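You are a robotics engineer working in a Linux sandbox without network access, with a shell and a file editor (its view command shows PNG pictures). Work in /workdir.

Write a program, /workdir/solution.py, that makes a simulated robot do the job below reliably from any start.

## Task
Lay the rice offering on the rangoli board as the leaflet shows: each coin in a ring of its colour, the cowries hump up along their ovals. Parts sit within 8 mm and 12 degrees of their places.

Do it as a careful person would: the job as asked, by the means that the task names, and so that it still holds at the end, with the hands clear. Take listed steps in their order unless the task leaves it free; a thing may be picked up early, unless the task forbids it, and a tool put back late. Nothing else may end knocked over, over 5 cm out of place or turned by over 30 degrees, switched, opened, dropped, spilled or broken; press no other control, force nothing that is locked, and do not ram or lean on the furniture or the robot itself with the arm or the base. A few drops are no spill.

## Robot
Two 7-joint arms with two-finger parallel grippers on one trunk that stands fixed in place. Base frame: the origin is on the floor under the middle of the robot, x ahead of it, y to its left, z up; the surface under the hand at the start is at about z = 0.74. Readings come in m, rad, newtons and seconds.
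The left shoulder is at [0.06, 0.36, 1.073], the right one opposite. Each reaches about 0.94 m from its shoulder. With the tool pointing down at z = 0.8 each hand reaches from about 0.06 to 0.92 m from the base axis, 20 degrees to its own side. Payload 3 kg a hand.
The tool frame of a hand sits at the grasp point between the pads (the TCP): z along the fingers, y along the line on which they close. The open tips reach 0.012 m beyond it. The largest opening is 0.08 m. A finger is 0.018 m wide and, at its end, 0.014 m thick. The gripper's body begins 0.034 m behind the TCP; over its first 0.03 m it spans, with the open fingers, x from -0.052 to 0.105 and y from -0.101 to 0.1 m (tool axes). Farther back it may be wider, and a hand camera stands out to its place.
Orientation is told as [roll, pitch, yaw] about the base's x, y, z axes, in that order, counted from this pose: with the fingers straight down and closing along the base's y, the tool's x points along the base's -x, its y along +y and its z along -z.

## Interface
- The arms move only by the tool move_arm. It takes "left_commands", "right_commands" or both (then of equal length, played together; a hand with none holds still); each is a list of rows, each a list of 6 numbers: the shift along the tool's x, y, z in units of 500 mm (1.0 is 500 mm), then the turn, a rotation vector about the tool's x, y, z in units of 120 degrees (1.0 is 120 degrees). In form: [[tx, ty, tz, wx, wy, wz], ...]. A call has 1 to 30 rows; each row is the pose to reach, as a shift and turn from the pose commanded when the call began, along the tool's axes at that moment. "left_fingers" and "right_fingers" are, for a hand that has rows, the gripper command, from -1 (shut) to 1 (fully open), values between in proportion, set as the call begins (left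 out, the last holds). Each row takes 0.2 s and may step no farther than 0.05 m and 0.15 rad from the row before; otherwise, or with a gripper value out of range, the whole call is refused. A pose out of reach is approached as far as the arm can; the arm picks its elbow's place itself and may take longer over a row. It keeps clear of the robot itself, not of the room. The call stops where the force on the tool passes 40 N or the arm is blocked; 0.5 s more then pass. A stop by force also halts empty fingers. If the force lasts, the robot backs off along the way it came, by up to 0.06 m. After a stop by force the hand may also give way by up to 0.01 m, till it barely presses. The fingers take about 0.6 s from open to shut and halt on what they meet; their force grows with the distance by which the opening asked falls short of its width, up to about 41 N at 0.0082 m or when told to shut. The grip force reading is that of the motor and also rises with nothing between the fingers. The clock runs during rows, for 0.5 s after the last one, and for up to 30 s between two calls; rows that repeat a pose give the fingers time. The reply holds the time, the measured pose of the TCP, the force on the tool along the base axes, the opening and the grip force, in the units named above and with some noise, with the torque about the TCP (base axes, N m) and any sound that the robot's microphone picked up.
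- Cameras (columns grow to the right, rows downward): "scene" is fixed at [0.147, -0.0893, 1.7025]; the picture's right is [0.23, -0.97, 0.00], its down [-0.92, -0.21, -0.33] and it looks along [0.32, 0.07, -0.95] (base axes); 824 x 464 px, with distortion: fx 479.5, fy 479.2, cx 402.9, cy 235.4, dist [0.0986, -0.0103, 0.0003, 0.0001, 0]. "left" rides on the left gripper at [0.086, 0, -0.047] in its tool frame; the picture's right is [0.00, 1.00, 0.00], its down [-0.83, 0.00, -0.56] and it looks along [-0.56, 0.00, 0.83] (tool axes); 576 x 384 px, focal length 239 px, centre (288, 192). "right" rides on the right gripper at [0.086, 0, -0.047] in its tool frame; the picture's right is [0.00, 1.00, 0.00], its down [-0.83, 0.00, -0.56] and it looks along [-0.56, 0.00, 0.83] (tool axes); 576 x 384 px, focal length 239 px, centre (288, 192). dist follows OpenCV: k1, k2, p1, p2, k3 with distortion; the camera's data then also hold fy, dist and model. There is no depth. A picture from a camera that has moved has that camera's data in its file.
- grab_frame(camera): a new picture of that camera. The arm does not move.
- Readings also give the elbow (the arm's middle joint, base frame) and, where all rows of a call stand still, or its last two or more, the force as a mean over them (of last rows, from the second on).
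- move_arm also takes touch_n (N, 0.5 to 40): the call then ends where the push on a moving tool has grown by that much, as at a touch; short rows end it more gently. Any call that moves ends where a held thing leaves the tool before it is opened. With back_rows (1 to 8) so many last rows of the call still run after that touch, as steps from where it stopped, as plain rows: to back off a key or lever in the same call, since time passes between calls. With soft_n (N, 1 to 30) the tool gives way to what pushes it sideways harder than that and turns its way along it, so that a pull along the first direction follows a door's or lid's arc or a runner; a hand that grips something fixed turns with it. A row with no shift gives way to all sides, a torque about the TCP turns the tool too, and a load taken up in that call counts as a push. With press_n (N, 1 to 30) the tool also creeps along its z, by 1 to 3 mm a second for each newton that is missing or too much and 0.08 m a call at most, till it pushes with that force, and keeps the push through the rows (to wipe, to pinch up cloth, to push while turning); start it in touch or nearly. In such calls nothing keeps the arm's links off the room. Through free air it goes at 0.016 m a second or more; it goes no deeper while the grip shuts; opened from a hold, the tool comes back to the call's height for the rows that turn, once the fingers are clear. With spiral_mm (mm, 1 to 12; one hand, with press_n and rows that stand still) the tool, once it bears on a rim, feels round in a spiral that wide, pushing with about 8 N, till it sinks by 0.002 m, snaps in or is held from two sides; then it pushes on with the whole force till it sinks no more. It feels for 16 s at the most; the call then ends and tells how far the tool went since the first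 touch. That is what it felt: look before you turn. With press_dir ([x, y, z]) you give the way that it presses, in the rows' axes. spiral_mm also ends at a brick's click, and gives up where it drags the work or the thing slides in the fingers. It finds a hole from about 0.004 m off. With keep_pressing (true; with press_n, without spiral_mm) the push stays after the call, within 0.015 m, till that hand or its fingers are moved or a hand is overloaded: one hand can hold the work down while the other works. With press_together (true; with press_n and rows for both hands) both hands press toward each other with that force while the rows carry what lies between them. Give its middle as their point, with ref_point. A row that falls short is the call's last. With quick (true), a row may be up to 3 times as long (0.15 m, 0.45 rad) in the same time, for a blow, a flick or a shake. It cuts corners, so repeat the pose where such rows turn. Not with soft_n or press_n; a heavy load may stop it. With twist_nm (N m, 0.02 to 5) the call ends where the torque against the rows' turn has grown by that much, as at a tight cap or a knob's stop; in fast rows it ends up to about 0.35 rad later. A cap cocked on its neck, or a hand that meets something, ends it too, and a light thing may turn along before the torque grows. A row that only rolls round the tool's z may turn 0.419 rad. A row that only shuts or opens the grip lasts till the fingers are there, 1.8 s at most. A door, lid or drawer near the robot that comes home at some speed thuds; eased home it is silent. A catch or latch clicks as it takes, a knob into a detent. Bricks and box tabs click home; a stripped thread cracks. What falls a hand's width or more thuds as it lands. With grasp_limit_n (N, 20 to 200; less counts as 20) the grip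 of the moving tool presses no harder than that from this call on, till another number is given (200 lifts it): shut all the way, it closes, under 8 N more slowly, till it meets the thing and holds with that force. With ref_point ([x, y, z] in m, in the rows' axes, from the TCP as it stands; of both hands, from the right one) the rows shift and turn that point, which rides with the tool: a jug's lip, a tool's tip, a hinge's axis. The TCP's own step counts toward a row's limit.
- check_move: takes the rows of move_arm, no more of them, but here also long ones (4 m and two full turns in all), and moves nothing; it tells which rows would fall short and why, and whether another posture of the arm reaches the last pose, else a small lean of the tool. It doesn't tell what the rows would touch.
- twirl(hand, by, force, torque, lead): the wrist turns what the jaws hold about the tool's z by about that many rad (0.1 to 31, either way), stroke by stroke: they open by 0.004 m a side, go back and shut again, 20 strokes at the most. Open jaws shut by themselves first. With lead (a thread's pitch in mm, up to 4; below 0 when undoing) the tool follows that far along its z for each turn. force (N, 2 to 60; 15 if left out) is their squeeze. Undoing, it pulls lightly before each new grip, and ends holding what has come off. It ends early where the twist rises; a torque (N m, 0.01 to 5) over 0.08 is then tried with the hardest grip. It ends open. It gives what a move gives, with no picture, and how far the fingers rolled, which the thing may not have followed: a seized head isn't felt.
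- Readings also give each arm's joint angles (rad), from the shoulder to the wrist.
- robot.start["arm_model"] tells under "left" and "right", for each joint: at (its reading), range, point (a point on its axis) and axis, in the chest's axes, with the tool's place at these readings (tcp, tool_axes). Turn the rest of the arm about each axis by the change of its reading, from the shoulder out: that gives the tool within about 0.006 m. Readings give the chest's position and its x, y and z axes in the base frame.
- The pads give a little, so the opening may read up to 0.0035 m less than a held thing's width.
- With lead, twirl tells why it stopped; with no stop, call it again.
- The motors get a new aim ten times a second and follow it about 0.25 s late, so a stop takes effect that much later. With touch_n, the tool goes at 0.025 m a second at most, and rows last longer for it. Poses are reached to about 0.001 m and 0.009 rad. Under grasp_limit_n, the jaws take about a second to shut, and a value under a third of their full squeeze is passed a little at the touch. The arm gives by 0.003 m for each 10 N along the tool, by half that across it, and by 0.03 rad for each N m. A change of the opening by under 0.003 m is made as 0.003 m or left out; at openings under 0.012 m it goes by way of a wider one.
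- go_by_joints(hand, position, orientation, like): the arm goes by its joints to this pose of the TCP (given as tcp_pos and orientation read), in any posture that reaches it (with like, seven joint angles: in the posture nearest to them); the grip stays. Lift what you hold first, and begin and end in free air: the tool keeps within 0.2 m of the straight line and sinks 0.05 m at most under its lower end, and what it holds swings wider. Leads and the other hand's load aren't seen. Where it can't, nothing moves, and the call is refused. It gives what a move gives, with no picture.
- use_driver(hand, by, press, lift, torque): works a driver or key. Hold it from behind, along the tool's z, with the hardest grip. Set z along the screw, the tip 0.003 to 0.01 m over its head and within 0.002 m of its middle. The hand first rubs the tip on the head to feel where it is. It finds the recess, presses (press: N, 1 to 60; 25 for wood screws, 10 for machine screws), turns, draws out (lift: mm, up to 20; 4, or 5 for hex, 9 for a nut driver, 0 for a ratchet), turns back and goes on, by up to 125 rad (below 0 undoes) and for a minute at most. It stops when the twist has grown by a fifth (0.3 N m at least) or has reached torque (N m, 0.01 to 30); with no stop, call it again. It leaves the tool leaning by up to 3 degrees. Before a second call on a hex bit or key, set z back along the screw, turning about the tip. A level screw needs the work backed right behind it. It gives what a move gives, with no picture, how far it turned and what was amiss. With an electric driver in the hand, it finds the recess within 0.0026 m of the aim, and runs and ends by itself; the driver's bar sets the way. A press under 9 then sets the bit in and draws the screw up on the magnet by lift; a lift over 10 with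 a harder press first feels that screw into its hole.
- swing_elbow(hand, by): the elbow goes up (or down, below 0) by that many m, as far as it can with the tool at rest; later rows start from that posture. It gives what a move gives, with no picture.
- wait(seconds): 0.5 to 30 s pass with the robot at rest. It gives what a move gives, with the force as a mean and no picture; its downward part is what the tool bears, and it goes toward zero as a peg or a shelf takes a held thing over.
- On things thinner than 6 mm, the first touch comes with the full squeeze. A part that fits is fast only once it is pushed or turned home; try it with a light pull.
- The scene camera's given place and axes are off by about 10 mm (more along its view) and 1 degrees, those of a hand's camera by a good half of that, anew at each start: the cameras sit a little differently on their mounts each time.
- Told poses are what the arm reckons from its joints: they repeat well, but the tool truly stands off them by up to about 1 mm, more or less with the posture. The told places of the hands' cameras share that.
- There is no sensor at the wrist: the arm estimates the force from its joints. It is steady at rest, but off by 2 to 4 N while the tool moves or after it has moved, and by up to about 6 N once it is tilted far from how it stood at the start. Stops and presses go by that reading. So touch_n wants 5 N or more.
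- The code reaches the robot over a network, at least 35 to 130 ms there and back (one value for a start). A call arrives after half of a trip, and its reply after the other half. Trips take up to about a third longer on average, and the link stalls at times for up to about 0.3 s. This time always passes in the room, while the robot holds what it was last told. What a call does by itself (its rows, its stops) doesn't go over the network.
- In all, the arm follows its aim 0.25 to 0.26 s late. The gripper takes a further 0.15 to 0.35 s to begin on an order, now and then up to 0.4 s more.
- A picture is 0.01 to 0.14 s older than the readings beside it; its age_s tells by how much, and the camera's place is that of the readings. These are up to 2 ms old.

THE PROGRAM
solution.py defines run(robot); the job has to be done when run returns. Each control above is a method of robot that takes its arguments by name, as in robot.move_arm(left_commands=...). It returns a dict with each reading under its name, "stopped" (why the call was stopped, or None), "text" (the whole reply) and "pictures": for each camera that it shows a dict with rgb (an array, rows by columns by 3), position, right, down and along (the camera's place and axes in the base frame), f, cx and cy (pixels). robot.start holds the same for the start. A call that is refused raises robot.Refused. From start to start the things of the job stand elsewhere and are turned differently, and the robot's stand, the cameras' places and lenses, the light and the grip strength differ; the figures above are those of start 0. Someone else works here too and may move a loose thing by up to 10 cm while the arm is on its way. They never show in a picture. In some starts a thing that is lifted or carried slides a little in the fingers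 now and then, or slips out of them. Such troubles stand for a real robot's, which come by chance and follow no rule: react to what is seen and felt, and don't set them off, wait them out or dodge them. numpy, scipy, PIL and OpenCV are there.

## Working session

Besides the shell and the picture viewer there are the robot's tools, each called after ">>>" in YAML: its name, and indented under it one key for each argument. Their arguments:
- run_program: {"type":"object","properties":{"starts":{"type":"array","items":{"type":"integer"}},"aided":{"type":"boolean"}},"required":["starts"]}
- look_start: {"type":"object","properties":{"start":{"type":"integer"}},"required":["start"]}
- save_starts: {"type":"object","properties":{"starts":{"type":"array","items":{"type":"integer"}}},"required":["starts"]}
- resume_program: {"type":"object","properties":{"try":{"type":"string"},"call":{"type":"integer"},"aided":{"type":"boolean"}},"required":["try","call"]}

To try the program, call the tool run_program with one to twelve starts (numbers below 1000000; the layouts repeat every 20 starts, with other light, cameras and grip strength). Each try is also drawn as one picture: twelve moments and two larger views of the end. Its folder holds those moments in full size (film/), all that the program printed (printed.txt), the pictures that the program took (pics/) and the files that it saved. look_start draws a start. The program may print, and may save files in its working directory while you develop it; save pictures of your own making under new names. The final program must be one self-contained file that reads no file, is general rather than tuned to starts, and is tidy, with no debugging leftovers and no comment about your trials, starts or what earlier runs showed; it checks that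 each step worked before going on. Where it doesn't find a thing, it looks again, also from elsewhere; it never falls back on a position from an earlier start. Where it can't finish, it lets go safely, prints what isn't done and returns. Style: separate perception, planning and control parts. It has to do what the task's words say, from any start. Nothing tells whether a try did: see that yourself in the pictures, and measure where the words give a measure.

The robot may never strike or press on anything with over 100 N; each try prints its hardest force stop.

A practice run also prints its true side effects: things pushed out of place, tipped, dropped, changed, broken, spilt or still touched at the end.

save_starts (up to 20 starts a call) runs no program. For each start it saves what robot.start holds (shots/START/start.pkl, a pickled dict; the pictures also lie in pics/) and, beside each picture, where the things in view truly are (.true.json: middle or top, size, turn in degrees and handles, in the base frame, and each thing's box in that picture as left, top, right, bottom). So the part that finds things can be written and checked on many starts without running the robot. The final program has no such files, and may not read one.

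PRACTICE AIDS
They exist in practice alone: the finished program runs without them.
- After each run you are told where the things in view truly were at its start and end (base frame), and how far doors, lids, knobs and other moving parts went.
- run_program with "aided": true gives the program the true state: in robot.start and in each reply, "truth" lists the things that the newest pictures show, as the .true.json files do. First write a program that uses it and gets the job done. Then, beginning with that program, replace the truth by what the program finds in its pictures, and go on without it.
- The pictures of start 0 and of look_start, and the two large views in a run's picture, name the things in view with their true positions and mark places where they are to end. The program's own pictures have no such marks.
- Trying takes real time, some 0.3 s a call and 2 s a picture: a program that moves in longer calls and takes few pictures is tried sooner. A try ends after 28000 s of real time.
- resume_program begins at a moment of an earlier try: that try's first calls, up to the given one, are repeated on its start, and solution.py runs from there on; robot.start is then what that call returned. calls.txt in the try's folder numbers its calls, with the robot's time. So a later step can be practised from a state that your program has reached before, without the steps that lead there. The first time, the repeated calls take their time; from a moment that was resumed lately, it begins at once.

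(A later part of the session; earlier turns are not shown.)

```bash
cd /workdir && sed -n 420,880p core.py
```

```text
PALETTE = {
    "gold": ((0.20, 1.04, -0.7), (0.07, 0.16, 0.6)),
    "glare": ((0.05, 0.60, 0.15), (0.08, 0.25, 0.12)),
    "brass": ((0.23, 0.68, -0.9), (0.06, 0.08, 0.6)),
    "bronze": ((0.50, 1.08, -1.4), (0.13, 0.16, 0.5)),
    "cream": ((0.115, 0.32, -0.2), (0.035, 0.06, 0.4)),
    "ivory": ((0.07, 0.15, -0.25), (0.03, 0.04, 0.35)),
    "shell": ((0.14, 0.54, -0.4), (0.06, 0.08, 0.5)),
    "tray": ((0.215, 0.41, -0.6), (0.04, 0.06, 0.6)),
    "table": ((0.33, 0.25, -0.9), (0.08, 0.10, 0.6)),
    "magenta": ((0.90, -0.35, -1.1), (0.25, 0.20, 0.6)),
    "leaf": ((-0.55, 0.80, -1.2), (0.20, 0.30, 0.6)),
    "petal": ((0.01, 0.06, -1.1), (0.06, 0.08, 0.35)),
    "silver": ((0.00, 0.01, -0.25), (0.06, 0.07, 0.35)),
    "rice": ((0.03, 0.11, -0.2), (0.06, 0.07, 0.35)),
    "paper": ((0.03, 0.08, -0.3), (0.07, 0.08, 0.5)),
}
GROUNDS = ("tray", "table", "magenta", "leaf")
COIN_SHAPE = turned((0.5, 16), (3, 16))
COWRIE_SHAPE = mirrored([(16, 1, 4), (12.4, 6, 2.5), (8, 9.5, 5.5), (-5.6, 11.8, 4), (-10, 10.3, 5.5), (-13, 7, 2.5),
                         (-15.8, 2.5, 5), (15, 1.6, 1.4), (6, 9, 1), (-8, 10, 1), (-14.3, 3, 1), (-6.6, 9, 9.6),
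                         (-12, 0.4, 11), (-3, 3, 16.5), (3, 3, 15), (14.6, 0, 8)])
COWRIE_BASE = solid((0, oval(14, 9, 16)))
COWRIE_BODY = np.vstack([COWRIE_SHAPE, COWRIE_BASE * [0.8, 0.8, 1]])
LEAF_SHAPE = mirrored([(60, 0.6, -3), (47, 8.3, 1), (35, 15, 2), (20, 21.7, 2), (3.5, 26.5, 2), (-19.5, 29.3, 2),
                       (-32.5, 30, 2), (-42, 29, 2), (-50.7, 24, 2), (-56, 17.6, 2), (-57, 10.5, 2)])
CUP_SHAPE = turned((21.5, 18.6), (26, 10))
CUP_BODY = turned((0, 14), (6.5, 18), (22, 19.5), (27, 11))
BLOSSOM_SHAPE = turned((1.5, 9), (6, 12.5), (12, 10), (15, 4))
LOOKS = {
    "gold coin": Look(COIN_SHAPE, 2 * MM, ("gold", "glare"), GROUNDS + ("brass", "shell", "silver"), 0.6),
    "silver coin": Look(COIN_SHAPE, 2 * MM, ("silver", "petal"), GROUNDS + ("shell",), 0.6),
    "cowrie": Look(COWRIE_SHAPE, 6 * MM, ("shell",), GROUNDS + ("gold", "rice", "petal"), 0.55),
    "stool": Look(solid((30, box(44.3, 27.6))), 30 * MM, ("brass", "glare"), GROUNDS + ("rice", "petal"), 0.7),
    "leaf": Look(LEAF_SHAPE, 2 * MM, ("leaf",), GROUNDS[:3] + ("brass", "gold", "rice", "petal", "shell"), 0.7),
    "cup": Look(CUP_SHAPE, 21.5 * MM, ("rice",), GROUNDS + ("petal", "brass", "shell"), 0.7),
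    "blossom": Look(BLOSSOM_SHAPE, 8 * MM, ("petal",), GROUNDS + ("rice", "silver", "brass"), 0.45),
    "shell tray": Look(solid((14, rounded_box(SIZES["shell tray"]) / MM)), 14 * MM,
                       ("tray", "shell", "gold", "silver"), ("table", "magenta"), 0.8),
    "flower tray": Look(solid((17, rounded_box(SIZES["flower tray"]) / MM)), 17 * MM,
                        ("tray", "shell", "brass", "leaf"), ("table", "magenta"), 0.8),
    "leaflet": Look(solid((0, box(0, 210)), (26, box(0, 210) + [15, 0])), 0.0, ("paper",), GROUNDS, 0.4),
}
# How the parts show in any attitude, when their sides and undersides may be in view.
TUMBLED = {
    "gold coin": replace(LOOKS["gold coin"], least=1.0),
    "silver coin": replace(LOOKS["silver coin"], least=1.15),
    "cowrie": Look(COWRIE_BODY, 8 * MM, ("shell", "cream"), GROUNDS + ("petal", "silver"), 1.0, COWRIE_BASE, ("ivory",)),
    "stool": Look(solid((26, box(44.3, 27.6)), (30, box(44.3, 27.6))), 30 * MM, ("brass", "glare"),
                  GROUNDS + ("rice", "silver"), 0.9),
    "leaf": replace(LOOKS["leaf"], least=0.8),
    "cup": Look(CUP_BODY, 15 * MM, ("brass", "bronze", "glare"), GROUNDS + ("petal",), 1.0,
                turned((22, 18.3), (27, 11)), ("rice",)),
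    "blossom": Look(turned((0, 6), (4, 13), (12.5, 11.3), (16.5, 3)), 8 * MM, ("petal",), GROUNDS + ("brass",), 1.2,
                    turned((0, 6), (4, 13)), ("silver",)),
}
# The points with which a part can touch something.
BODIES = {kind: solid(*((z / MM, resample(rounded_box(SIZES[kind]), 64) / MM) for z in (0, SIZES[kind].height)))
          for kind in TUMBLED} | {"cowrie": COWRIE_BODY, "cup": CUP_BODY}


@dataclass(eq=False)
class Thing:
    """Something that was seen. Unless it lies flat on a support, it has a tilt about its middle."""
    kind: str
    pose: np.ndarray
    score: float = 0.0
    tilt: np.ndarray = None

    @property
    def seen(self):
        return self.score >= LOOKS[self.kind].least

    @property
    def flat(self):
        return self.tilt is None

    @property
    def attitude(self):
        return yawed(self.pose[3]) if self.flat else Rotation.from_rotvec(self.tilt) * yawed(self.pose[3])

    @property
    def middle(self):
        return self.pose[:3] + [0, 0, SIZES[self.kind].height / 2]

    def placed(self, points):
        """Points of its own frame in the base frame."""
        return self.attitude.apply(points - (self.middle - self.pose[:3])) + self.middle


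def likeness(colour, names, rival_names):
    """From 0 to 1, how much each colour is one of those named rather than one of their rivals."""
    own, other = (np.min([np.linalg.norm((colour - middle) / spread, axis=-1)
                          for middle, spread in np.float32([PALETTE[name] for name in group])], 0)
                  for group in (names, rival_names))
    return np.clip(0.5 + (np.minimum(other, 4.0) - own) / 2.4, 0, 1).astype(np.float32)


def edge_field(colour, step):
    """Direction of the colour edges as a double-angle vector, about one long on a clear edge."""
    smooth = cv2.GaussianBlur(colour * np.float32([2, 2, 1]), (0, 0), max(0.6, 0.6 * MM / step))
    gx, gy = (cv2.Sobel(smooth, -1, *order, scale=MM / step / 8) for order in ((1, 0), (0, 1)))
    xx, yy, xy = (gx * gx).sum(2), (gy * gy).sum(2), (gx * gy).sum(2)
    energy = xx + yy
    norm = 0.5 * energy + cv2.GaussianBlur(energy, (0, 0), max(1.5, 2 * MM / step)) + (0.035 * min(1, MM / step)) ** 2
    return np.dstack([(xx - yy) / norm, 2 * xy / norm])


def cast(view, points, z):
    """Where points fall on the plane at height z, along the camera's rays."""
    scale = (z - view.position[2]) / (points[..., 2:] - view.position[2])
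    return view.position[:2] + (points[..., :2] - view.position[:2]) * scale


def relevel(view, kind, pose, z):
    """The pose at height z in which a thing shows at the same spot of the picture."""
    level = LOOKS[kind].level
    return np.r_[cast(view, pose[:3] + [0, 0, level], z + level), z, pose[3]]


def evidence(view, kind, look, ground, step):
    """What a view shows on a grid: the thing's colours (for inside, around and its face), and the edges."""
    colour = view.sample(view.colour, ground)
    known = np.float32(cv2.erode(view.sample(view.clear, ground), np.ones((5, 5))) > 0.99)
    colours = look.colours + look.face_colours
    like = likeness(colour, colours, look.rivals)
    if kind == "cowrie":   # its shaded side has the colour of the trays, which is no rival on the board
        shaded = likeness(colour, colours + ("tray",), set(look.rivals) - {"tray", "table"})
        like = np.where(view.sample(view.on_board, ground) > 0.5, shaded, like)
    like = 0.3 + (like - 0.3) * known
    paint = view.sample(view.paint, ground) * (kind in COINS)   # a ring hides the edge of a coin of its colour
    layers = [np.minimum(like, 1 - 0.4 * paint), like * (1 - paint)]
    if look.face is not None:
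        layers.append((likeness(colour, look.face_colours, look.colours + look.rivals) - 0.5) * known)
    edges = edge_field(colour, step) * (known * (1 - paint))[..., None]
    return np.dstack(layers), np.dstack([edges, 0.5 * paint]) if kind in COINS else edges


def filled(outline, size):
    image = np.zeros((2 * size + 1,) * 2, np.uint8)
    cv2.fillConvexPoly(image, np.round((outline + size) * 16).astype(np.int32), 255, cv2.LINE_AA, 4)
    return image.astype(np.float32) / 255


def templates(outline, face, size, band):
    """Weights for the layers of evidence and for the edges along a thing's outline."""
    inside = filled(outline, size)
    around = cv2.dilate(inside, cv2.getStructuringElement(cv2.MORPH_ELLIPSE, (2 * band + 1,) * 2)) - inside
    loop = resample(outline + size, 240)
    nx, ny = normals(loop).T
    rim = np.zeros(inside.shape + (3,), np.float32)
    weights = np.c_[nx * nx - ny * ny, 2 * nx * ny, np.ones_like(nx)] / len(loop)
    np.add.at(rim, tuple(np.round(loop[:, ::-1]).astype(int).T), weights)
    pale = 0 * inside if face is None else filled(face, size)
    return np.dstack([inside / inside.sum(), -around / around.sum(), pale / inside.sum()]), rim


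def score_maps(view, kind, look, centre, half, step, attitudes):
    """Agreement in colour and in outline for every attitude and every spot within half of centre; the spots.
    Centre and spots are those of the point at which the thing is matched."""
    def outline_of(points, attitude):
        shadow = cast(view, (points - [0, 0, look.level]) @ attitude.T + centre, centre[2]) - centre[:2]
        return cv2.convexHull(np.float32(shadow / step))[:, 0]

    def face_of(attitude):
        if look.face is not None and (look.face[0, 2] - look.level) * (attitude[:, 2] @ (view.position - centre)) > 0:
            return outline_of(look.face, attitude)
        return None

    attitudes = attitudes.as_matrix()
    outlines = [outline_of(look.shape, attitude) for attitude in attitudes]
    band = max(3, round(3 * MM / step))
    size = int(max(np.abs(outline).max() for outline in outlines)) + band + 2
    ground = grid(centre, (round(half / step) + size) * step, step, centre[2])
    images = evidence(view, kind, look, ground, step)
    maps = np.array([[cv2.matchTemplate(image, weights[..., :image.shape[2]], cv2.TM_CCORR)
                      for image, weights in zip(images, templates(outline, face_of(attitude), size, band))]
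                     for outline, attitude in zip(outlines, attitudes)])
    return maps[:, 0], maps[:, 1], ground[size:-size, size:-size, :2]


def upright_maps(view, kind, pose, half, step, yaws):
    look = LOOKS[kind]
    return score_maps(view, kind, look, pose[:3] + [0, 0, look.level], half, step, yawed(yaws))


def look_period(kind):
    """The turn after which a thing looks the same; 0 for round things."""
    return {"cowrie": 2 * np.pi, "leaflet": 2 * np.pi, **dict.fromkeys(TRAYS, np.pi)}.get(kind, SYMMETRY.get(kind, 0))


def fit_thing(view, kind, guess, half):
    """The best match for a thing within half of a guessed pose, at that pose's height."""
    large = kind not in SMALL
    turn, fine_turn = (4 * DEG, 1 * DEG) if large else (9 * DEG, 1.5 * DEG)
    sweep = 16 * DEG if large else np.pi
    pose = guess
    for half, step, sweep, turn in ((half, (1.5 if large else 1) * MM, sweep, turn), (2.5 * MM, 0.5 * MM, turn, fine_turn)):
        turns = round(sweep / turn) if look_period(kind) else 0
        yaws = pose[3] + turn * np.arange(-turns, turns + 1)
        fill, rim, spots = upright_maps(view, kind, pose, half, step, yaws)
        total = 0.5 * fill + rim
        best = np.unravel_index(total.argmax(), total.shape)
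        pose = np.r_[spots[best[1:]], pose[2], yaws[best[0]]]
    weight = np.maximum(total - total[best] + 0.05, 0)
    weight /= weight.sum()
    pose = np.r_[np.tensordot(weight.sum(0), spots), pose[2], weight.sum((1, 2)) @ yaws]
    return Thing(kind, pose, fill[best] + 0.5 * rim[best])


def candidates(view, kind, centre, half, count):
    """Rough poses of the spots within half of centre that look most like a thing."""
    length = SIZES[kind].length
    step, turn = (2 * MM, 30 * DEG) if kind in SMALL else (3 * MM, 8 * DEG)
    yaws = np.arange(0, look_period(kind) or turn, turn)
    fill, rim, spots = upright_maps(view, kind, centre, half, step, yaws)
    total = fill + 0.5 * rim
    best, best_yaw = total.max(0), yaws[total.argmax(0)]
    for _ in range(count):
        i = np.unravel_index(best.argmax(), best.shape)
        if best[i] < 0.3:
            return
        yield np.r_[spots[i], centre[2], best_yaw[i]]
        best[np.linalg.norm(spots - spots[i], axis=2) < max(15 * MM, 0.7 * length)] = 0


def triangulate(views, things):
    """The height at which two views of a part agree, and by how much they then still differ."""
    z = things[0].pose[2]
    low, high = (np.subtract(*(relevel(view, thing.kind, thing.pose, level)[:2] for view, thing in zip(views, things)))
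                 for level in (z, z + MM))
    slope = high - low
    rise = -(low @ slope) / (slope @ slope)
    return z + rise * MM, np.linalg.norm(low + rise * slope)


def best_attitude(views, kind, centre, half, step, attitudes):
    """The score, the point within half of centre and the attitude on which several views agree best."""
    ticks = np.arange(-round(half / step), round(half / step) + 1) * step
    points, total = centre + np.stack(np.meshgrid(ticks, ticks, ticks), -1), 0
    for view in views:
        shown_at = (cast(view, points, centre[2]) - centre[:2]) / step
        reach = np.ceil(np.abs(shown_at).max())
        fill, rim, _ = score_maps(view, kind, TUMBLED[kind], centre, reach * step, step, attitudes)
        column, row = np.moveaxis(np.round(shown_at + reach).astype(int), -1, 0)
        total = total + (fill + rim)[:, row, column] / len(views)
    best = np.unravel_index(total.argmax(), total.shape)
    return total[best], points[best[1:]], attitudes[best[0]]


def fit_tumbled(views, kind, middle, yaw):
    """The best match for a part in any attitude near a point, from views of all its sides."""
    if kind in SMALL:
        most, turn = (np.pi, 30 * DEG) if kind in TOPPLING else (75 * DEG, 15 * DEG)
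        yaws, step = yaw + np.arange(12 if kind in SYMMETRY else 1) * turn, 1.5 * MM
    else:
        most, turn = 45 * DEG, 15 * DEG
        yaws, step = yaw + np.arange(-2, 3) * 8 * DEG, 2.4 * MM
    half_height = np.array([0, 0, SIZES[kind].height / 2])
    lift = [0, 0, TUMBLED[kind].level] - half_height
    score, centre, attitude = best_attitude(views, kind, middle + lift, 12 * step, step, tilted(most, turn, yaws))
    steps = np.array([step for step in itertools.product((0, -1, 1), repeat=3) if kind in SYMMETRY or not step[2]])
    for turn in turn * 0.65 ** np.arange(1, 8):
        attitudes = attitude * Rotation.from_rotvec(steps * turn)
        score, centre, attitude = best_attitude(views, kind, centre, 2.1 * MM, 0.7 * MM, attitudes)
    yaw, tilt = split_attitude(attitude)
    return Thing(kind, np.r_[centre - attitude.apply(lift) - half_height, yaw], score, tilt)


def tumbled_map(view, kind, centre, half):
    """For every spot within half of centre, the best score of a part in any attitude, its yaw and the spot."""
    if kind not in SMALL:
        attitudes = yawed(np.arange(0, SYMMETRY[kind], 8 * DEG))
    elif kind in SYMMETRY:
        attitudes = tilted(np.pi, 60 * DEG, np.arange(6) * 30 * DEG)
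    else:
        attitudes = tilted(60 * DEG, 30 * DEG, [0]) if kind in COINS else tilted(np.pi, 45 * DEG, [0])
    fill, rim, spots = score_maps(view, kind, TUMBLED[kind], centre, half, 1.5 * MM, attitudes)
    yaws = np.array([split_attitude(attitude)[0] for attitude in attitudes])
    return (fill + rim).max(0), yaws[(fill + rim).argmax(0)], spots


# ---- what is known of the table

@dataclass
class Block:
    """An upright body; with a wall, only its rim."""
    pose: np.ndarray
    size: Size
    wall: float = 0.0

    @property
    def top(self):
        return self.pose[2] + self.size.height

    def distance(self, xy):
        """Horizontal distance of points from the body, below 0 inside."""
        size = self.size
        q = np.abs((xy - self.pose[:2]) @ turn2(self.pose[3])) - [size.length, size.width] + size.radius
        d = np.linalg.norm(np.maximum(q, 0), axis=-1) + np.minimum(q.max(-1), 0) - size.radius
        return np.maximum(d, -d - self.wall) if self.wall else d


def block_of(thing):
    size = SIZES[thing.kind]
    if thing.flat:
        return Block(thing.pose, size)
    body = thing.placed(BODIES[thing.kind])
    length, width = np.abs((body[:, :2] - thing.pose[:2]) @ turn2(thing.pose[3])).max(0)
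    return Block(at_height(thing.pose, body[:, 2].min()),
                 Size(length, width, min(size.radius, length, width), np.ptp(body[:, 2])))


def shown_at(view, thing, z):
    """Where a thing shows in a view, on the plane at height z."""
    return cast(view, thing.pose[:3] + [0, 0, LOOKS[thing.kind].level], z)


def rivals(view, a, b, within=17 * MM):
    """Whether two matches are of one and the same thing."""
    if a.kind in SMALL and b.kind in SMALL:
        return apart(shown_at(view, a, a.pose[2]), shown_at(view, b, a.pose[2])) < within
    return a.kind == b.kind


def look_alike(a, b):
    return a.kind == b.kind or {a.kind, b.kind} <= {"silver coin", "cup", "blossom"}


@dataclass
class Scene:
    board: np.ndarray
    leaflet: np.ndarray                           # the middle of a line that its foot stays behind
    trays: list = field(default_factory=list)
    rests: list = field(default_factory=list)
    loose: list = field(default_factory=list)     # parts that are still to be laid
    laid: dict = field(default_factory=dict)      # Place: part
    doubts: list = field(default_factory=list)    # parts that a close look did not bear out

    @property
    def table(self):
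        return self.board[2] - BOARD_THICK

    def goal(self, place):
        return np.r_[posed(np.array([[place.x, place.y, place.z]]), self.board)[0], self.board[3] + place.yaw]

    def parts(self):
        return self.loose + list(self.laid.values())

    def floors(self):
        """The broad bodies on which a part may lie."""
        blocks = [Block(at_height(self.board, self.table), Size(BOARD_HALF, BOARD_HALF, 0, BOARD_THICK))]
        return blocks + [Block(tray.pose, replace(SIZES[tray.kind], height=TRAY_FLOOR)) for tray in self.trays]

    def supports(self):
        stack = [block_of(part) for part in self.laid.values() if part.kind in ("stool", "leaf")]
        return self.floors() + stack + self.rests

    def obstacles(self, without=None):
        rims = [Block(tray.pose, SIZES[tray.kind], TRAY_WALL) for tray in self.trays]
        return self.floors() + self.rests + rims + [block_of(part) for part in self.parts() if part is not without]

    def leaflet_height(self, xy, margin=0.0):
        """How high over the table the leaning leaflet may stand at these points."""
        behind = xy - self.leaflet
        return np.maximum(behind[..., 0] + margin, 0) / np.tan(LEAFLET_LEAN) * (np.abs(behind[..., 1]) < 0.27 + margin)

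    def levels(self, xy):
        """Heights of all that may carry a part at this spot."""
        floor = max([self.table] + [block.top for block in self.floors() if block.distance(xy) < 0])
        return [floor] + [block.top for block in self.supports() if block.distance(xy) < 0 and block.top > floor]

    def nearest_level(self, pose):
        return min(self.levels(pose[:2]), key=lambda z: abs(z - pose[2]))

    def is_sunk(self, part):
        """Whether a match would reach far into the table, the board or a tray's floor."""
        body = part.placed(BODIES[part.kind] * [0.8, 0.8, 1]) + [0, 0, 7 * MM]
        return body[:, 2].min() < self.table or any(
            np.any((block.distance(body[:, :2]) < -4 * MM) & (body[:, 2] < block.top)) for block in self.floors())

    def identify(self, views, part):
        """A part's match in views of all its sides; None if it is not there or is something else."""
        fit = fit_tumbled(views, part.kind, part.middle + [0, 0, 4 * MM], part.pose[3])
        if fit.score < TUMBLED[part.kind].least or self.is_sunk(fit):
            return None
        others = (fit_tumbled(views, kind, fit.middle, 0) for kind in SMALL if kind != part.kind and part.kind in SMALL)
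        outdone = any(other.score > fit.score and apart(other.pose, fit.pose) < 10 * MM and not self.is_sunk(other)
                      for other in others)
        return None if outdone else fit

    def take_over(self, part, fit):
        """Give a part the pose of its match from all sides, or the flat one that this stands for."""
        z, rim_rise = self.nearest_level(fit.pose), np.linalg.norm(fit.tilt) * SIZES[part.kind].length
        flat = abs(z - fit.pose[2]) < 3 * MM and rim_rise < 5.5 * MM
        part.pose, part.tilt = (at_height(fit.pose, z), None) if flat else (fit.pose, fit.tilt)
        self.loose = [other for other in self.loose if other is part or other.kind not in SMALL
                      or part.kind not in SMALL or np.linalg.norm(other.middle - part.middle) > 17 * MM]

    def is_covered(self, part):
        """Whether a later part or a loose one lies on a part."""
        return (any(block_of(other).distance(part.pose[:2]) < SIZES[part.kind].width for other in self.loose)
                or any(other.pose[2] > part.pose[2] + MM and block_of(part).distance(other.pose[:2]) < 0
                       for other in self.laid.values()))

    def settle(self, view, kind, pose):
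        """A pose from one view, moved along the camera's ray to the first support that it meets."""
        for z in sorted({block.top for block in self.supports()}, reverse=True):
            moved = relevel(view, kind, pose, z)
            if z in self.levels(moved[:2]):
                return moved
        return relevel(view, kind, pose, self.table)

    def survey(self, view, lost=None):
        """Bring the trays and the loose parts below the camera up to date; lost: a kind that may have toppled."""
        centre, half = np.r_[view.position[:2] + [50 * MM, 0], self.table + 15 * MM], 200 * MM
        new_tray = self.find_tray(view, centre)
        found = self.find_parts(view, centre, half)
        if new_tray:
            self.add_rests(view, new_tray, found)
            found = self.find_parts(view, centre, half)

        def in_sight(part):
            rim = posed(oval(20 * MM, 20 * MM, 8), part.pose)[None]
            return np.abs(part.pose[:2] - centre[:2]).max() < half - 20 * MM and view.sample(view.clear, rim).min() > 0.99

        for part, tray in itertools.product(found, self.trays):
            if part.kind not in SYMMETRY and block_of(tray).distance(part.pose[:2]) < 0:
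                part.pose[3] = tray.pose[3]   # a round part is taken to lie square with its tray
        self.loose = found + [part for part in self.loose
                              if not in_sight(part) and not any(rivals(view, part, other) for other in found)]
        if lost:
            self.find_stray(view, lost, centre, half)

    def find_leaflet(self, view):
        fit = fit_thing(view, "leaflet", np.r_[self.board[:2] + [0.2, 0], self.table, 0], 0.13)
        if fit.seen:
            slant = np.tan(fit.pose[3])
            self.leaflet[0] = fit.pose[0] - slant * (self.leaflet[1] - fit.pose[1]) - SIZES["leaflet"].width * abs(slant)

    def find_tray(self, view, centre):
        """Note the tray below the camera, and return it if it is seen for the first time."""
        fits = [fit_thing(view, kind, pose, 6 * MM) for kind in TRAYS
                for pose in candidates(view, kind, at_height(centre, self.table), 120 * MM, 1)]
        tray = max(fits, key=lambda fit: fit.score, default=None)
        if tray is None or not tray.seen:
            return None
        known = next((known for known in self.trays if apart(tray.pose, known.pose) < 150 * MM), None)
        if known is None:
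            self.trays.append(tray)
            return tray
        if apart(tray.pose, known.pose) > 10 * MM and fit_thing(view, known.kind, known.pose, 6 * MM).score < tray.score - 0.2:
            tray.pose[3] = known.pose[3] + wrap(tray.pose[3] - known.pose[3], np.pi)
            for rest in self.rests:
                if block_of(known).distance(rest.pose[:2]) < 0:
                    rest.pose = moved_along(rest.pose, known.pose, tray.pose)
            known.pose = tray.pose
        return None

    def add_rests(self, view, tray, parts):
        for part in parts:
```

```bash
cd /workdir && sed -n 880,1290p core.py
```

```text
        for part in parts:
            if part.kind in RESTS and block_of(tray).distance(part.pose[:2]) < 0:
                size, shift = RESTS[part.kind]
                pose = relevel(view, part.kind, part.pose, self.table + TRAY_FLOOR + size.height)
                pose[:3] += np.r_[shift * heading(pose[3]), -size.height]
                self.rests.append(Block(pose, size))

    def find_parts(self, view, centre, half):
        kinds = [place.kind for place in LEAFLET_STEPS]
        wanted = dict.fromkeys(place.kind for place in LEAFLET_STEPS if place not in self.laid)
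        fits = [fit_thing(view, kind, self.settle(view, kind, pose), 5 * MM) for kind in wanted
                for pose in candidates(view, kind, centre, half, 2 * kinds.count(kind) + 1)
                if self.on_table(view, pose)]
        found = []
        for fit in sorted(fits, key=self.standing, reverse=True):
            laid = any(rivals(view, fit, part, (17 if look_alike(fit, part) else 7) * MM) for part in self.laid.values())
            if fit.seen and not laid and not any(rivals(view, fit, other) for other in found):
                found.append(fit)
        return found

    def standing(self, fit):
        """A match's score, raised if such a part was seen there before."""
        return fit.score + 0.25 * any(part.kind == fit.kind and apart(part.pose, fit.pose) < 8 * MM for part in self.loose)

    def find_stray(self, view, kind, centre, half):
        """Note the best match for a part in any attitude that the known parts do not account for."""
        look = TUMBLED[kind]
        z = self.table + 8 * MM + look.level
        scores, yaws, spots = tumbled_map(view, kind, at_height(centre, z), half)
        for part in self.parts() + self.doubts:
            near = np.linalg.norm(spots - shown_at(view, part, z), axis=2) < max(SIZES[kind].length, 17 * MM)
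            if part in self.doubts:
                scores[near] -= 0.3 * (part.kind == kind)
            else:
                scores[near] -= 9 if part.kind == kind else 0.35 * (part not in self.loose and kind in SMALL)
        best = np.unravel_index(scores.argmax(), scores.shape)
        pose = np.r_[spots[best], z - LOOKS[kind].level, yaws[best]]
        if scores[best] > look.least and self.on_table(view, pose):
            self.loose.append(Thing(kind, self.settle(view, kind, pose), scores[best] - 0.5, np.zeros(3)))
            if self.loose[-1] not in self.credible(kind):
                self.loose.pop()

    def on_table(self, view, pose):
        """Whether a spot lies neither on the leaflet nor beyond the table's near edge, where all is grey."""
        around = oval(30 * MM, 30 * MM, 24)
        nearer = view.sample(view.colour, posed(around[around[:, 0] < 0], np.r_[pose[:3], 0])[None])[0]
        inside = pose[0] > self.board[0] - BOARD_HALF or any(block.distance(pose[:2]) < 0 for block in self.floors())
        return not self.leaflet_height(pose[:2]) and (inside or np.mean(np.abs(nearer[:, 0]) > 0.15) > 0.6)

    def credible(self, kind):
        """The loose parts of a kind that were seen best, as many as are still wanted."""
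        def credit(part):
            return part.score - 0.3 * sum(doubt.kind == kind and apart(doubt.pose, part.pose) < 12 * MM
                                          for doubt in self.doubts)

        wanted = sum(place.kind == kind and place not in self.laid for place in LEAFLET_STEPS)
        return sorted((part for part in self.loose if part.kind == kind and credit(part) > 0), key=credit)[-wanted:]

    def part_for(self, place):
        return min(self.credible(place.kind), key=lambda part: apart(part.pose, self.goal(place)), default=None)

    def move_board(self, board):
        """The board stands elsewhere: what lies on it has gone along."""
        for part in self.laid.values():
            part.pose = moved_along(part.pose, self.board, board)
        self.board = board


# ====================================================================================== planning

@dataclass(frozen=True)
class Grip:
    """A way to hold a part. The pads bear on it at level over its underside and at shift along it. The
    fingertips reach beyond that by overlap, or by up to slack less. turn: the hand's yaw against the
    part's (None: any). give: by how much the opening may differ from width while the part is held."""
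    width: float
    level: float
    overlap: float
    slack: float
    turn: float = None
    shift: float = 0.0
    cost: float = 0.0
    give: float = 3.5 * MM
    soft: bool = False


COIN_GRIP = Grip(31 * MM, 1.5 * MM, 3 * MM, 2.2 * MM)
GRIPS = {
    "gold coin": [COIN_GRIP],
    "silver coin": [COIN_GRIP],
    "cowrie": [Grip(21.3 * MM, 5 * MM, 3.5 * MM, 3 * MM, turn=0.0),
               Grip(30.6 * MM, 5 * MM, 3.5 * MM, 2 * MM, turn=np.pi / 2, cost=3),
               Grip(27 * MM, 5 * MM, 3.5 * MM, 3 * MM, cost=14, give=7.5 * MM)],
    "stool": [Grip(55.8 * MM, 28 * MM, 11 * MM, 8 * MM, turn=0.0)],
    "leaf": [Grip(width * MM, 1 * MM, 4.5 * MM, 4.2 * MM, turn=0.0, shift=shift * MM, cost=cost)
             for width, shift, cost in ((58.5, -20, 0), (58.5, -32, 2), (58.5, -10, 4), (58.5, -42, 8), (55, 6, 9),
                                        (49, 20, 18))],
    "cup": [Grip(39.2 * MM, 18 * MM, 9 * MM, 8 * MM)],
    "blossom": [Grip(26 * MM, 8 * MM, 6.5 * MM, 4 * MM, soft=True)],
}
SIGNS = {"left": 1, "right": -1}
SHOULDERS = {side: np.array([0.06, 0.36 * sign]) for side, sign in SIGNS.items()}
EASY_REACH, FULL_REACH, WRIST = 0.785, 0.83, 0.21   # horizontally from shoulder to wrist; wrist over fingertips
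TWIST_RANGE = (-200 * DEG, 112 * DEG)               # of an arm's last joint
LEANS = np.array([0, -6, -12, -18]) * DEG           # of the hand, to reach far
PITCHES = np.array([-34, -28, -22, -16, -8, 0, 10, 20, 30, 38, 46, 58, 68, 76]) * DEG   # of the hand, to right a part
TIPPING = (74 * DEG, 92 * DEG)   # tilts at which a blossom that is let go may roll onto its head, and surely will
RELEASE = 10 * MM                                    # by how much the fingers open to let go
CLEARANCE = 18 * MM                                  # over obstacles, enough for a part that slides in the fingers
PLAYS = ((14.5 * MM, 0), (8 * MM, 4), (5 * MM, 10))   # by how much they open wider than a part, and the cost
ASIDES = np.array([0, -3, 3, -6, 6]) * MM           # of the pads against the part's middle


@functools.lru_cache(maxsize=256)
def hand_body(width, gap):
    """Points of the hand and wrist about the fingertips, with the fingers anywhere from width to gap."""
    def ticks(low, high, step):
        return np.linspace(low, high, int((high - low) / step) + 2)

    points = [(x, y, -46 * MM) for x in ticks(-52 * MM, 105 * MM, 12 * MM) for y in ticks(-0.101, 0.101, 12 * MM)]
    points += [(x, y, -rise * MM) for rise in (100, 150, 200, 250) for x, y in oval(65 * MM, 65 * MM, 8)]
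    for rise in np.array([0, 5, 10, 20, 33]) * MM:
        half, thick = (np.interp(rise + 2 * MM, FINGER[:, 0], FINGER[:, i]) for i in (1, 2))
        points += [(x, side * y, -rise) for x in ticks(-half, half, 4.5 * MM)
                   for y in ticks(width / 2, gap / 2 + thick, 4.5 * MM) for side in (-1, 1)]
    return np.array(points)


def lowest(scene, body, poses, margin, without=None):
    """The least fingertip height at which the body keeps a sideways margin from all things at these poses."""
    cloud = np.vstack([body @ tool_axes(pose).T + [pose[0], pose[1], 0] for pose in poses])
    height = (scene.table + scene.leaflet_height(cloud[:, :2], margin) - cloud[:, 2]).max()
    for block in scene.obstacles(without):
        low = cloud[cloud[:, 2] < block.top - height]
        if len(low):
            height = np.max(block.top - low[block.distance(low[:, :2]) < margin, 2], initial=height)
    return height


def passing_height(scene, body, start, end):
    """The fingertip height at which the hand passes safely from start to end."""
    return lowest(scene, body, [start, *way_between(start, end, 15 * MM, 0.2)], 10 * MM) + CLEARANCE


def carrying_way(scene, body, start, end, part):
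    """Hand poses from above start to above end that keep a load low, and clear of all that lies on the way."""
    way = np.array([start, *way_between(start, end, 18 * MM, 0.1)])
    needed = np.array([lowest(scene, body, [pose], 10 * MM, without=part) for pose in way]) + CLEARANCE
    steps = np.abs(np.subtract.outer(*2 * [np.arange(len(way))]))
    way[:, 2] = (needed - 10 * MM * np.maximum(steps - 1, 0)).max(1)
    return way


@dataclass
class Transfer:
    """One hand's way of taking a part to a goal pose. Fingertips that stay above highest would miss the part;
    with touch_down they feel for the surface under it first. At the end the part hangs by hang under them."""
    side: str
    grip: Grip
    opening: float
    pick: np.ndarray
    cost: float
    highest: float = 0.0
    touch_down: bool = False
    put: np.ndarray = None
    goal: np.ndarray = None
    hang: float = 0.0


def arm_direction(side, xy):
    x, y = xy[:2] - SHOULDERS[side]
    return np.arctan2(y, x)


def strain(side, pose):
    """The cost of a hand pose for an arm: high near the end of its reach, and infinite beyond."""
    wrist = pose[:2] + WRIST * np.sin(pose[4]) * heading(pose[3])
    reach, twist = apart(wrist, SHOULDERS[side]), SIGNS[side] * (pose[3] - arm_direction(side, wrist))
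    if reach > FULL_REACH or not TWIST_RANGE[0] < twist < TWIST_RANGE[1]:
        return np.inf
    return reach / 2 + max(reach - EASY_REACH, 0) / (3 * MM)


def corner_dip(pose):
    """By how much a leaning finger's corner lies under its tip."""
    return FINGER[0, 1] * abs(np.sin(pose[4]))


class Planner:
    """Finds the transfers of a part toward a place, the best first. A part that does not lie flat is turned
    upright between pick and put, in several transfers by way of a free spot if need be. While the board's
    middle is free, a part may be set down there for another grip or for the other hand.
    setbacks are hand poses at which a grasp has failed."""

    def __init__(self, scene, part, place, side, setbacks):
        self.scene, self.part, self.goal, self.setbacks = scene, part, scene.goal(place), setbacks
        beside = part.pose[1] - scene.board[1]
        self.side = side if abs(beside) < BOARD_HALF else "left" if beside > 0 else "right"
        self.pitches, self.pitch_cost = (LEANS, 1 / (6 * DEG)) if part.flat else (PITCHES, 1 / (20 * DEG))
        self.parking = [] if part.flat or part.kind not in SMALL else list(self.parking_poses())

    def __iter__(self):
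        stages, order = (self.fit_pick, self.puts, self.fit_put), itertools.count()
        queue = sorted((pick.cost, next(order), 0, pick) for pick in self.picks())
        while queue and queue[0][0] < np.inf:
            _, _, stage, transfer = heapq.heappop(queue)
            if stage == len(stages):
                yield transfer
                continue
            for option in stages[stage](transfer):
                heapq.heappush(queue, (option.cost, next(order), stage + 1, option))

    def holds(self):
        """The grips with the hand's yaw for them, and the angle by which the jaws then stand askew to the part."""
        axes = self.part.attitude.as_matrix()
        for grip in GRIPS[self.part.kind]:
            if grip.turn is None:
                for yaw in np.arctan2(axes[1, 2], axes[0, 2]) + np.arange(-28, 29) * 15 * DEG:
                    yield grip, yaw, np.arcsin(abs(heading(yaw + np.pi / 2) @ axes[:2, 2]))
            else:
                x, y, z = axes[:, :2] @ heading(grip.turn + np.pi / 2)
                for yaw in wrap(np.arctan2(-x, y), np.pi) + np.array([-np.pi, 0, np.pi]):
                    yield grip, yaw, np.arcsin(min(abs(z), 1))

    def picks(self):
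        """All ways to take hold of the part, before obstacles are considered."""
        part = self.part
        body = part.placed(BODIES[part.kind])
        for (grip, yaw, skew), pitch in itertools.product(self.holds(), self.pitches):
            centre, axes = part.placed(np.array([grip.shift, 0, grip.level])), tool_axes(hand_pose((0, 0), 0, yaw, pitch))
            tips = centre + axes[:, 2] * (grip.overlap + grip.width / 2 * np.sin(skew) * np.cos(pitch))
            tips[2] = max(tips[2], body[:, 2].min() + grip.level - grip.overlap)
            width = grip.width
            if not part.flat:
                width = max(width, round(2 * np.abs((body - centre) @ axes[:, 1]).max(), 3))
                grip = replace(grip, give=grip.give + 1.5 * MM + grip.width / 4 * np.sin(skew))
            cost = grip.cost + abs(pitch) * self.pitch_cost + skew / (1 * DEG if grip.soft else 3 * DEG)
            cost += 12 * sum(apart(pose, tips) < 10 * MM and abs(wrap(pose[3] - yaw, np.pi)) < 25 * DEG
                             for pose in self.setbacks)
            for aside, side in itertools.product(ASIDES, SHOULDERS):
                pick = np.r_[tips + aside * axes[:, 0], yaw, pitch, 0]
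                effort = cost + abs(aside) / MM + 8 * (side != self.side) + strain(side, pick)
                yield Transfer(side, grip, width, pick, effort)

    def room(self, pose, body, slack):
        """The cost of the hand's lying among the other things at a pose, and by how much it has to stay higher."""
        choices = []
        for margin, cost in ((4 * MM, 0), (2 * MM, 3), (0.5 * MM, 11)):
            rise = max(lowest(self.scene, body, [pose], margin, without=self.part) + 0.4 * MM - pose[2], 0)
            choices.append((cost + 6 * rise / slack, rise) if rise < slack else (cost + 20 + 15 * (rise - slack) / MM, slack))
            if rise < 0.01 * MM:
                break
        return min(choices)

    def fit_pick(self, transfer):
        grip, pick, choices = transfer.grip, transfer.pick, []
        slack = grip.slack + corner_dip(pick) / 2
        for play, extra in PLAYS:
            if not choices or min(choices)[0] > extra:
                opening = min(transfer.opening + play, 0.08)
                cost, rise = self.room(pick, hand_body(grip.width, opening), slack)
                choices.append((cost + extra, rise, opening))
        cost, rise, opening = min(choices)
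        yield replace(transfer, opening=opening, pick=at_height(pick, pick[2] + rise), cost=transfer.cost + cost,
                      highest=pick[2] + slack, touch_down=grip.level < grip.overlap < grip.level + rise)

    def parking_poses(self):
        """For every pitch, a few hand poses with their cost at free spots of the trays and the board."""
        scene, part, spots = self.scene, self.part, []
        for floor in scene.floors():
            xy = posed(grid((0, 0), 0.1, 25 * MM, 0).reshape(-1, 3), floor.pose)[:, :2]
            others = [block for block in scene.obstacles(part) if block.top > floor.top]
            room = np.min([-floor.distance(xy)] + [block.distance(xy) for block in others], 0) - SIZES[part.kind].length
            spots += [(apart(spot, part.pose) / (40 * MM) - min(free, 60 * MM) / (10 * MM), spot, floor)
                      for spot, free in zip(xy, room) if free > 14 * MM]
        spots.sort(key=lambda spot: spot[0])
        body = hand_body(0, GRIPS[part.kind][-1].width + RELEASE)
        for pitch in PITCHES:
            options = []
            for (cost, spot, floor), quarter in itertools.product(spots[:40], range(-2, 3)):
                pose = hand_pose(spot, floor.top, wrap(floor.pose[3], np.pi / 2) + quarter * np.pi / 2, pitch)
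                height = lowest(scene, body, [pose], 6 * MM, without=part) - floor.top
                options.append((cost + height / (2 * MM) + strain(self.side, pose), cost, pose))
            yield from (option[1:] for option in heapq.nsmallest(4, options, key=lambda option: option[0]))

    def turned_over(self, pick, pitch):
        """The part's yaw and its angle of tilt once the hand that holds it has gone to this pitch."""
        about = np.r_[heading(pick[3] + np.pi / 2), 0] * (pitch - pick[4])
        yaw, tilt = split_attitude(Rotation.from_rotvec(about) * self.part.attitude)
        return yaw, np.linalg.norm(tilt)

    def puts(self, transfer):
        """All ways to set the part down after a pick, before obstacles are considered."""
        scene, part, pick = self.scene, self.part, transfer.pick
        goals = [(self.goal, 0)]
        if part.flat and part.kind in SMALL and apart(part.pose, scene.board) > 20 * MM and not any(
                place.kind == "stool" for place in scene.laid):
            goals.append((np.r_[scene.board[:3], self.goal[3]], 30))
        period = SYMMETRY.get(part.kind, np.pi / 4)
        easy = -SIGNS[transfer.side] * np.pi / 2 if transfer.grip.soft or part.kind == "leaf" else 0.0
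        for pitch in pick[4:5] if part.flat else PITCHES:
            yaw, tilt = self.turned_over(pick, pitch)
            ends = [(cost + (tilt / (6 * DEG)) ** 2 + 0.5 * abs(pick[3] + turn - easy), hand_pose(goal, goal[2], pick[3] + turn, pitch))
                    for goal, cost in goals for turn in wrap(goal[3] - yaw, period) + period * np.arange(-4, 5)]
            tilt_cost = tilt / (3 * DEG) + transfer.grip.soft * np.interp(tilt, TIPPING, (0, 50))
            ends += [(20 + cost + tilt_cost, pose) for cost, pose in self.parking if pose[4] == pitch]
            for cost, put in ends:
                turn = put[3] - pick[3]
                cost += transfer.cost + abs(turn) + abs(pitch) * self.pitch_cost + strain(transfer.side, put)
                if cost < np.inf:
                    yield replace(transfer, put=put, goal=np.r_[put[:3], yaw + turn], cost=cost)

    def fit_put(self, transfer):
        part, grip, goal = self.part, transfer.grip, transfer.goal
        turn = tool_axes(transfer.put) @ tool_axes(transfer.pick).T
        body = (part.placed(BODIES[part.kind]) - part.middle) @ turn.T
        put = np.r_[goal[:3] + turn @ (transfer.pick[:3] - part.middle) - [0, 0, body[:, 2].min()], transfer.put[3:]]
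        hang = put[2] - goal[2]
        put[2] = max(put[2], goal[2] + 0.4 * MM + corner_dip(put))
        slack = 3 * MM if part.flat else 20 * MM if grip.soft else 8 * MM
        cost, rise = self.room(put, hand_body(grip.width, grip.width + RELEASE), slack)
        fall = put[2] - goal[2] - hang + rise
        yield replace(transfer, put=at_height(put, put[2] + rise), hang=hang,
                      cost=transfer.cost + cost + max(fall - 4 * MM, 0) / MM)


def loaded_body(part, transfer):
    """Points of the hand together with those of the part that it holds."""
    body = np.vstack([BODIES[part.kind] * [share, share, 1] for share in (1, 0.65, 0.3)])
    load = (part.placed(body) - transfer.pick[:3]) @ tool_axes(transfer.pick)
    return np.vstack([hand_body(transfer.grip.width, transfer.grip.width), load])


def survey_pose(scene, xy):
    return camera_at(np.add(xy, [-70 * MM, 0]), scene.board[2] + 0.27, 0, 20 * DEG)


def calibration_poses(scene, sign):
    """Views of the board from different sides and heights; the last looks down beside it."""
    middle, z = scene.board[:2], scene.board[2]
    poses = [camera_at(middle - back * heading(yaw), z + height, yaw)
             for yaw, back, height in ((0, 0.125, 0.26), (-sign * 80 * DEG, 0.11, 0.22), (sign * 45 * DEG, 0.11, 0.17))]
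    return poses + [survey_pose(scene, middle + [0, sign * 0.26])]


def look_down_pose(scene, part, yaw):
    """The hand pose in which the camera looks nearly straight down on a part."""
    size, angle = SIZES[part.kind], yaw - part.pose[3]
    back = 18 * MM + max(size.length * abs(np.cos(angle)), size.width * abs(np.sin(angle)))
    return camera_at(part.pose[:2] - back * heading(yaw), max(scene.board[2] - 5 * MM, part.pose[2]) + 137 * MM, yaw)


def all_round_poses(scene, part, side):
    """Hand poses in which the camera sees a part from four sides."""
    z = max(scene.board[2], part.middle[2] - 10 * MM) + 135 * MM
    yaws = arm_direction(side, part.pose) + SIGNS[side] * np.array([90, 0, -90, -180]) * DEG
    return [camera_at(part.pose[:2] - 0.1 * heading(yaw), z, yaw) for yaw in yaws]


# ======================================================================================= control

class Arm:
    ROWS_PER_CALL = 22
    UPRIGHT = [0.0, 0.0, 0.0, 2.3, 0.0, 0.85, 0.0]   # joint angles

    def __init__(self, robot, side):
        self.robot, self.side = robot, side
        self.pose, self.mount, self.white = np.zeros(6), np.zeros(6), None
        self.read(robot.start)

    def read(self, reply):
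        roll, pitch, yaw = reply[f"{self.side}_orientation"]
        yaw = self.pose[3] + wrap(yaw - self.pose[3])   # counted on beyond half a turn
        self.pose = np.r_[reply[f"{self.side}_tcp_pos"], yaw, pitch, roll]
        self.pose[:3] += FINGERTIP * tool_axes(self.pose)[:, 2]
        self.joints = reply[f"{self.side}_joint angles"]
        self.gap = reply[f"{self.side}_finger_gap"]
        self.squeeze = reply[f"{self.side}_grip_force"]
        self.stopped = reply.get("stopped")

    @property
    def dropped(self):
        return "left the tool" in (self.stopped or "")

    @property
    def twisted(self):
        """Whether the upper arm is wound up; it would stay so, and hem in later moves."""
        return abs(self.joints[0] - self.joints[2]) > 130 * DEG

    def rows(self, poses):
        here, rows, turn = tool_axes(self.pose), [], np.zeros(3)
        for pose in poses:
            there = tool_axes(pose)
            shift = here.T @ (pose[:3] - self.pose[:3] - FINGERTIP * (there[:, 2] - here[:, 2]))
            before, turn = turn, Rotation.from_matrix(here.T @ there).as_rotvec()
            if turn @ before < -np.pi:   # past half a turn, keep turning the same way round
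                turn *= 1 - 2 * np.pi / np.linalg.norm(turn)
            rows.append(np.r_[shift / 0.5, turn / (120 * DEG)].tolist())
        return rows

    def send(self, rows, gap=None, **options):
        options[f"{self.side}_commands"] = rows
        if gap is not None:
            options[f"{self.side}_fingers"] = float(np.clip(gap / 0.04 - 1, -1, 1))
        self.read(self.robot.move_arm(**options))

    def follow(self, way, gap=None, **options):
        """Go through a list of poses; True if nothing stopped the hand."""
        for first in range(0, len(way), self.ROWS_PER_CALL):
            if first and np.any(np.abs(self.pose - way[first - 1]) > [5 * MM] * 3 + [1 * DEG] * 3):
                return False
```

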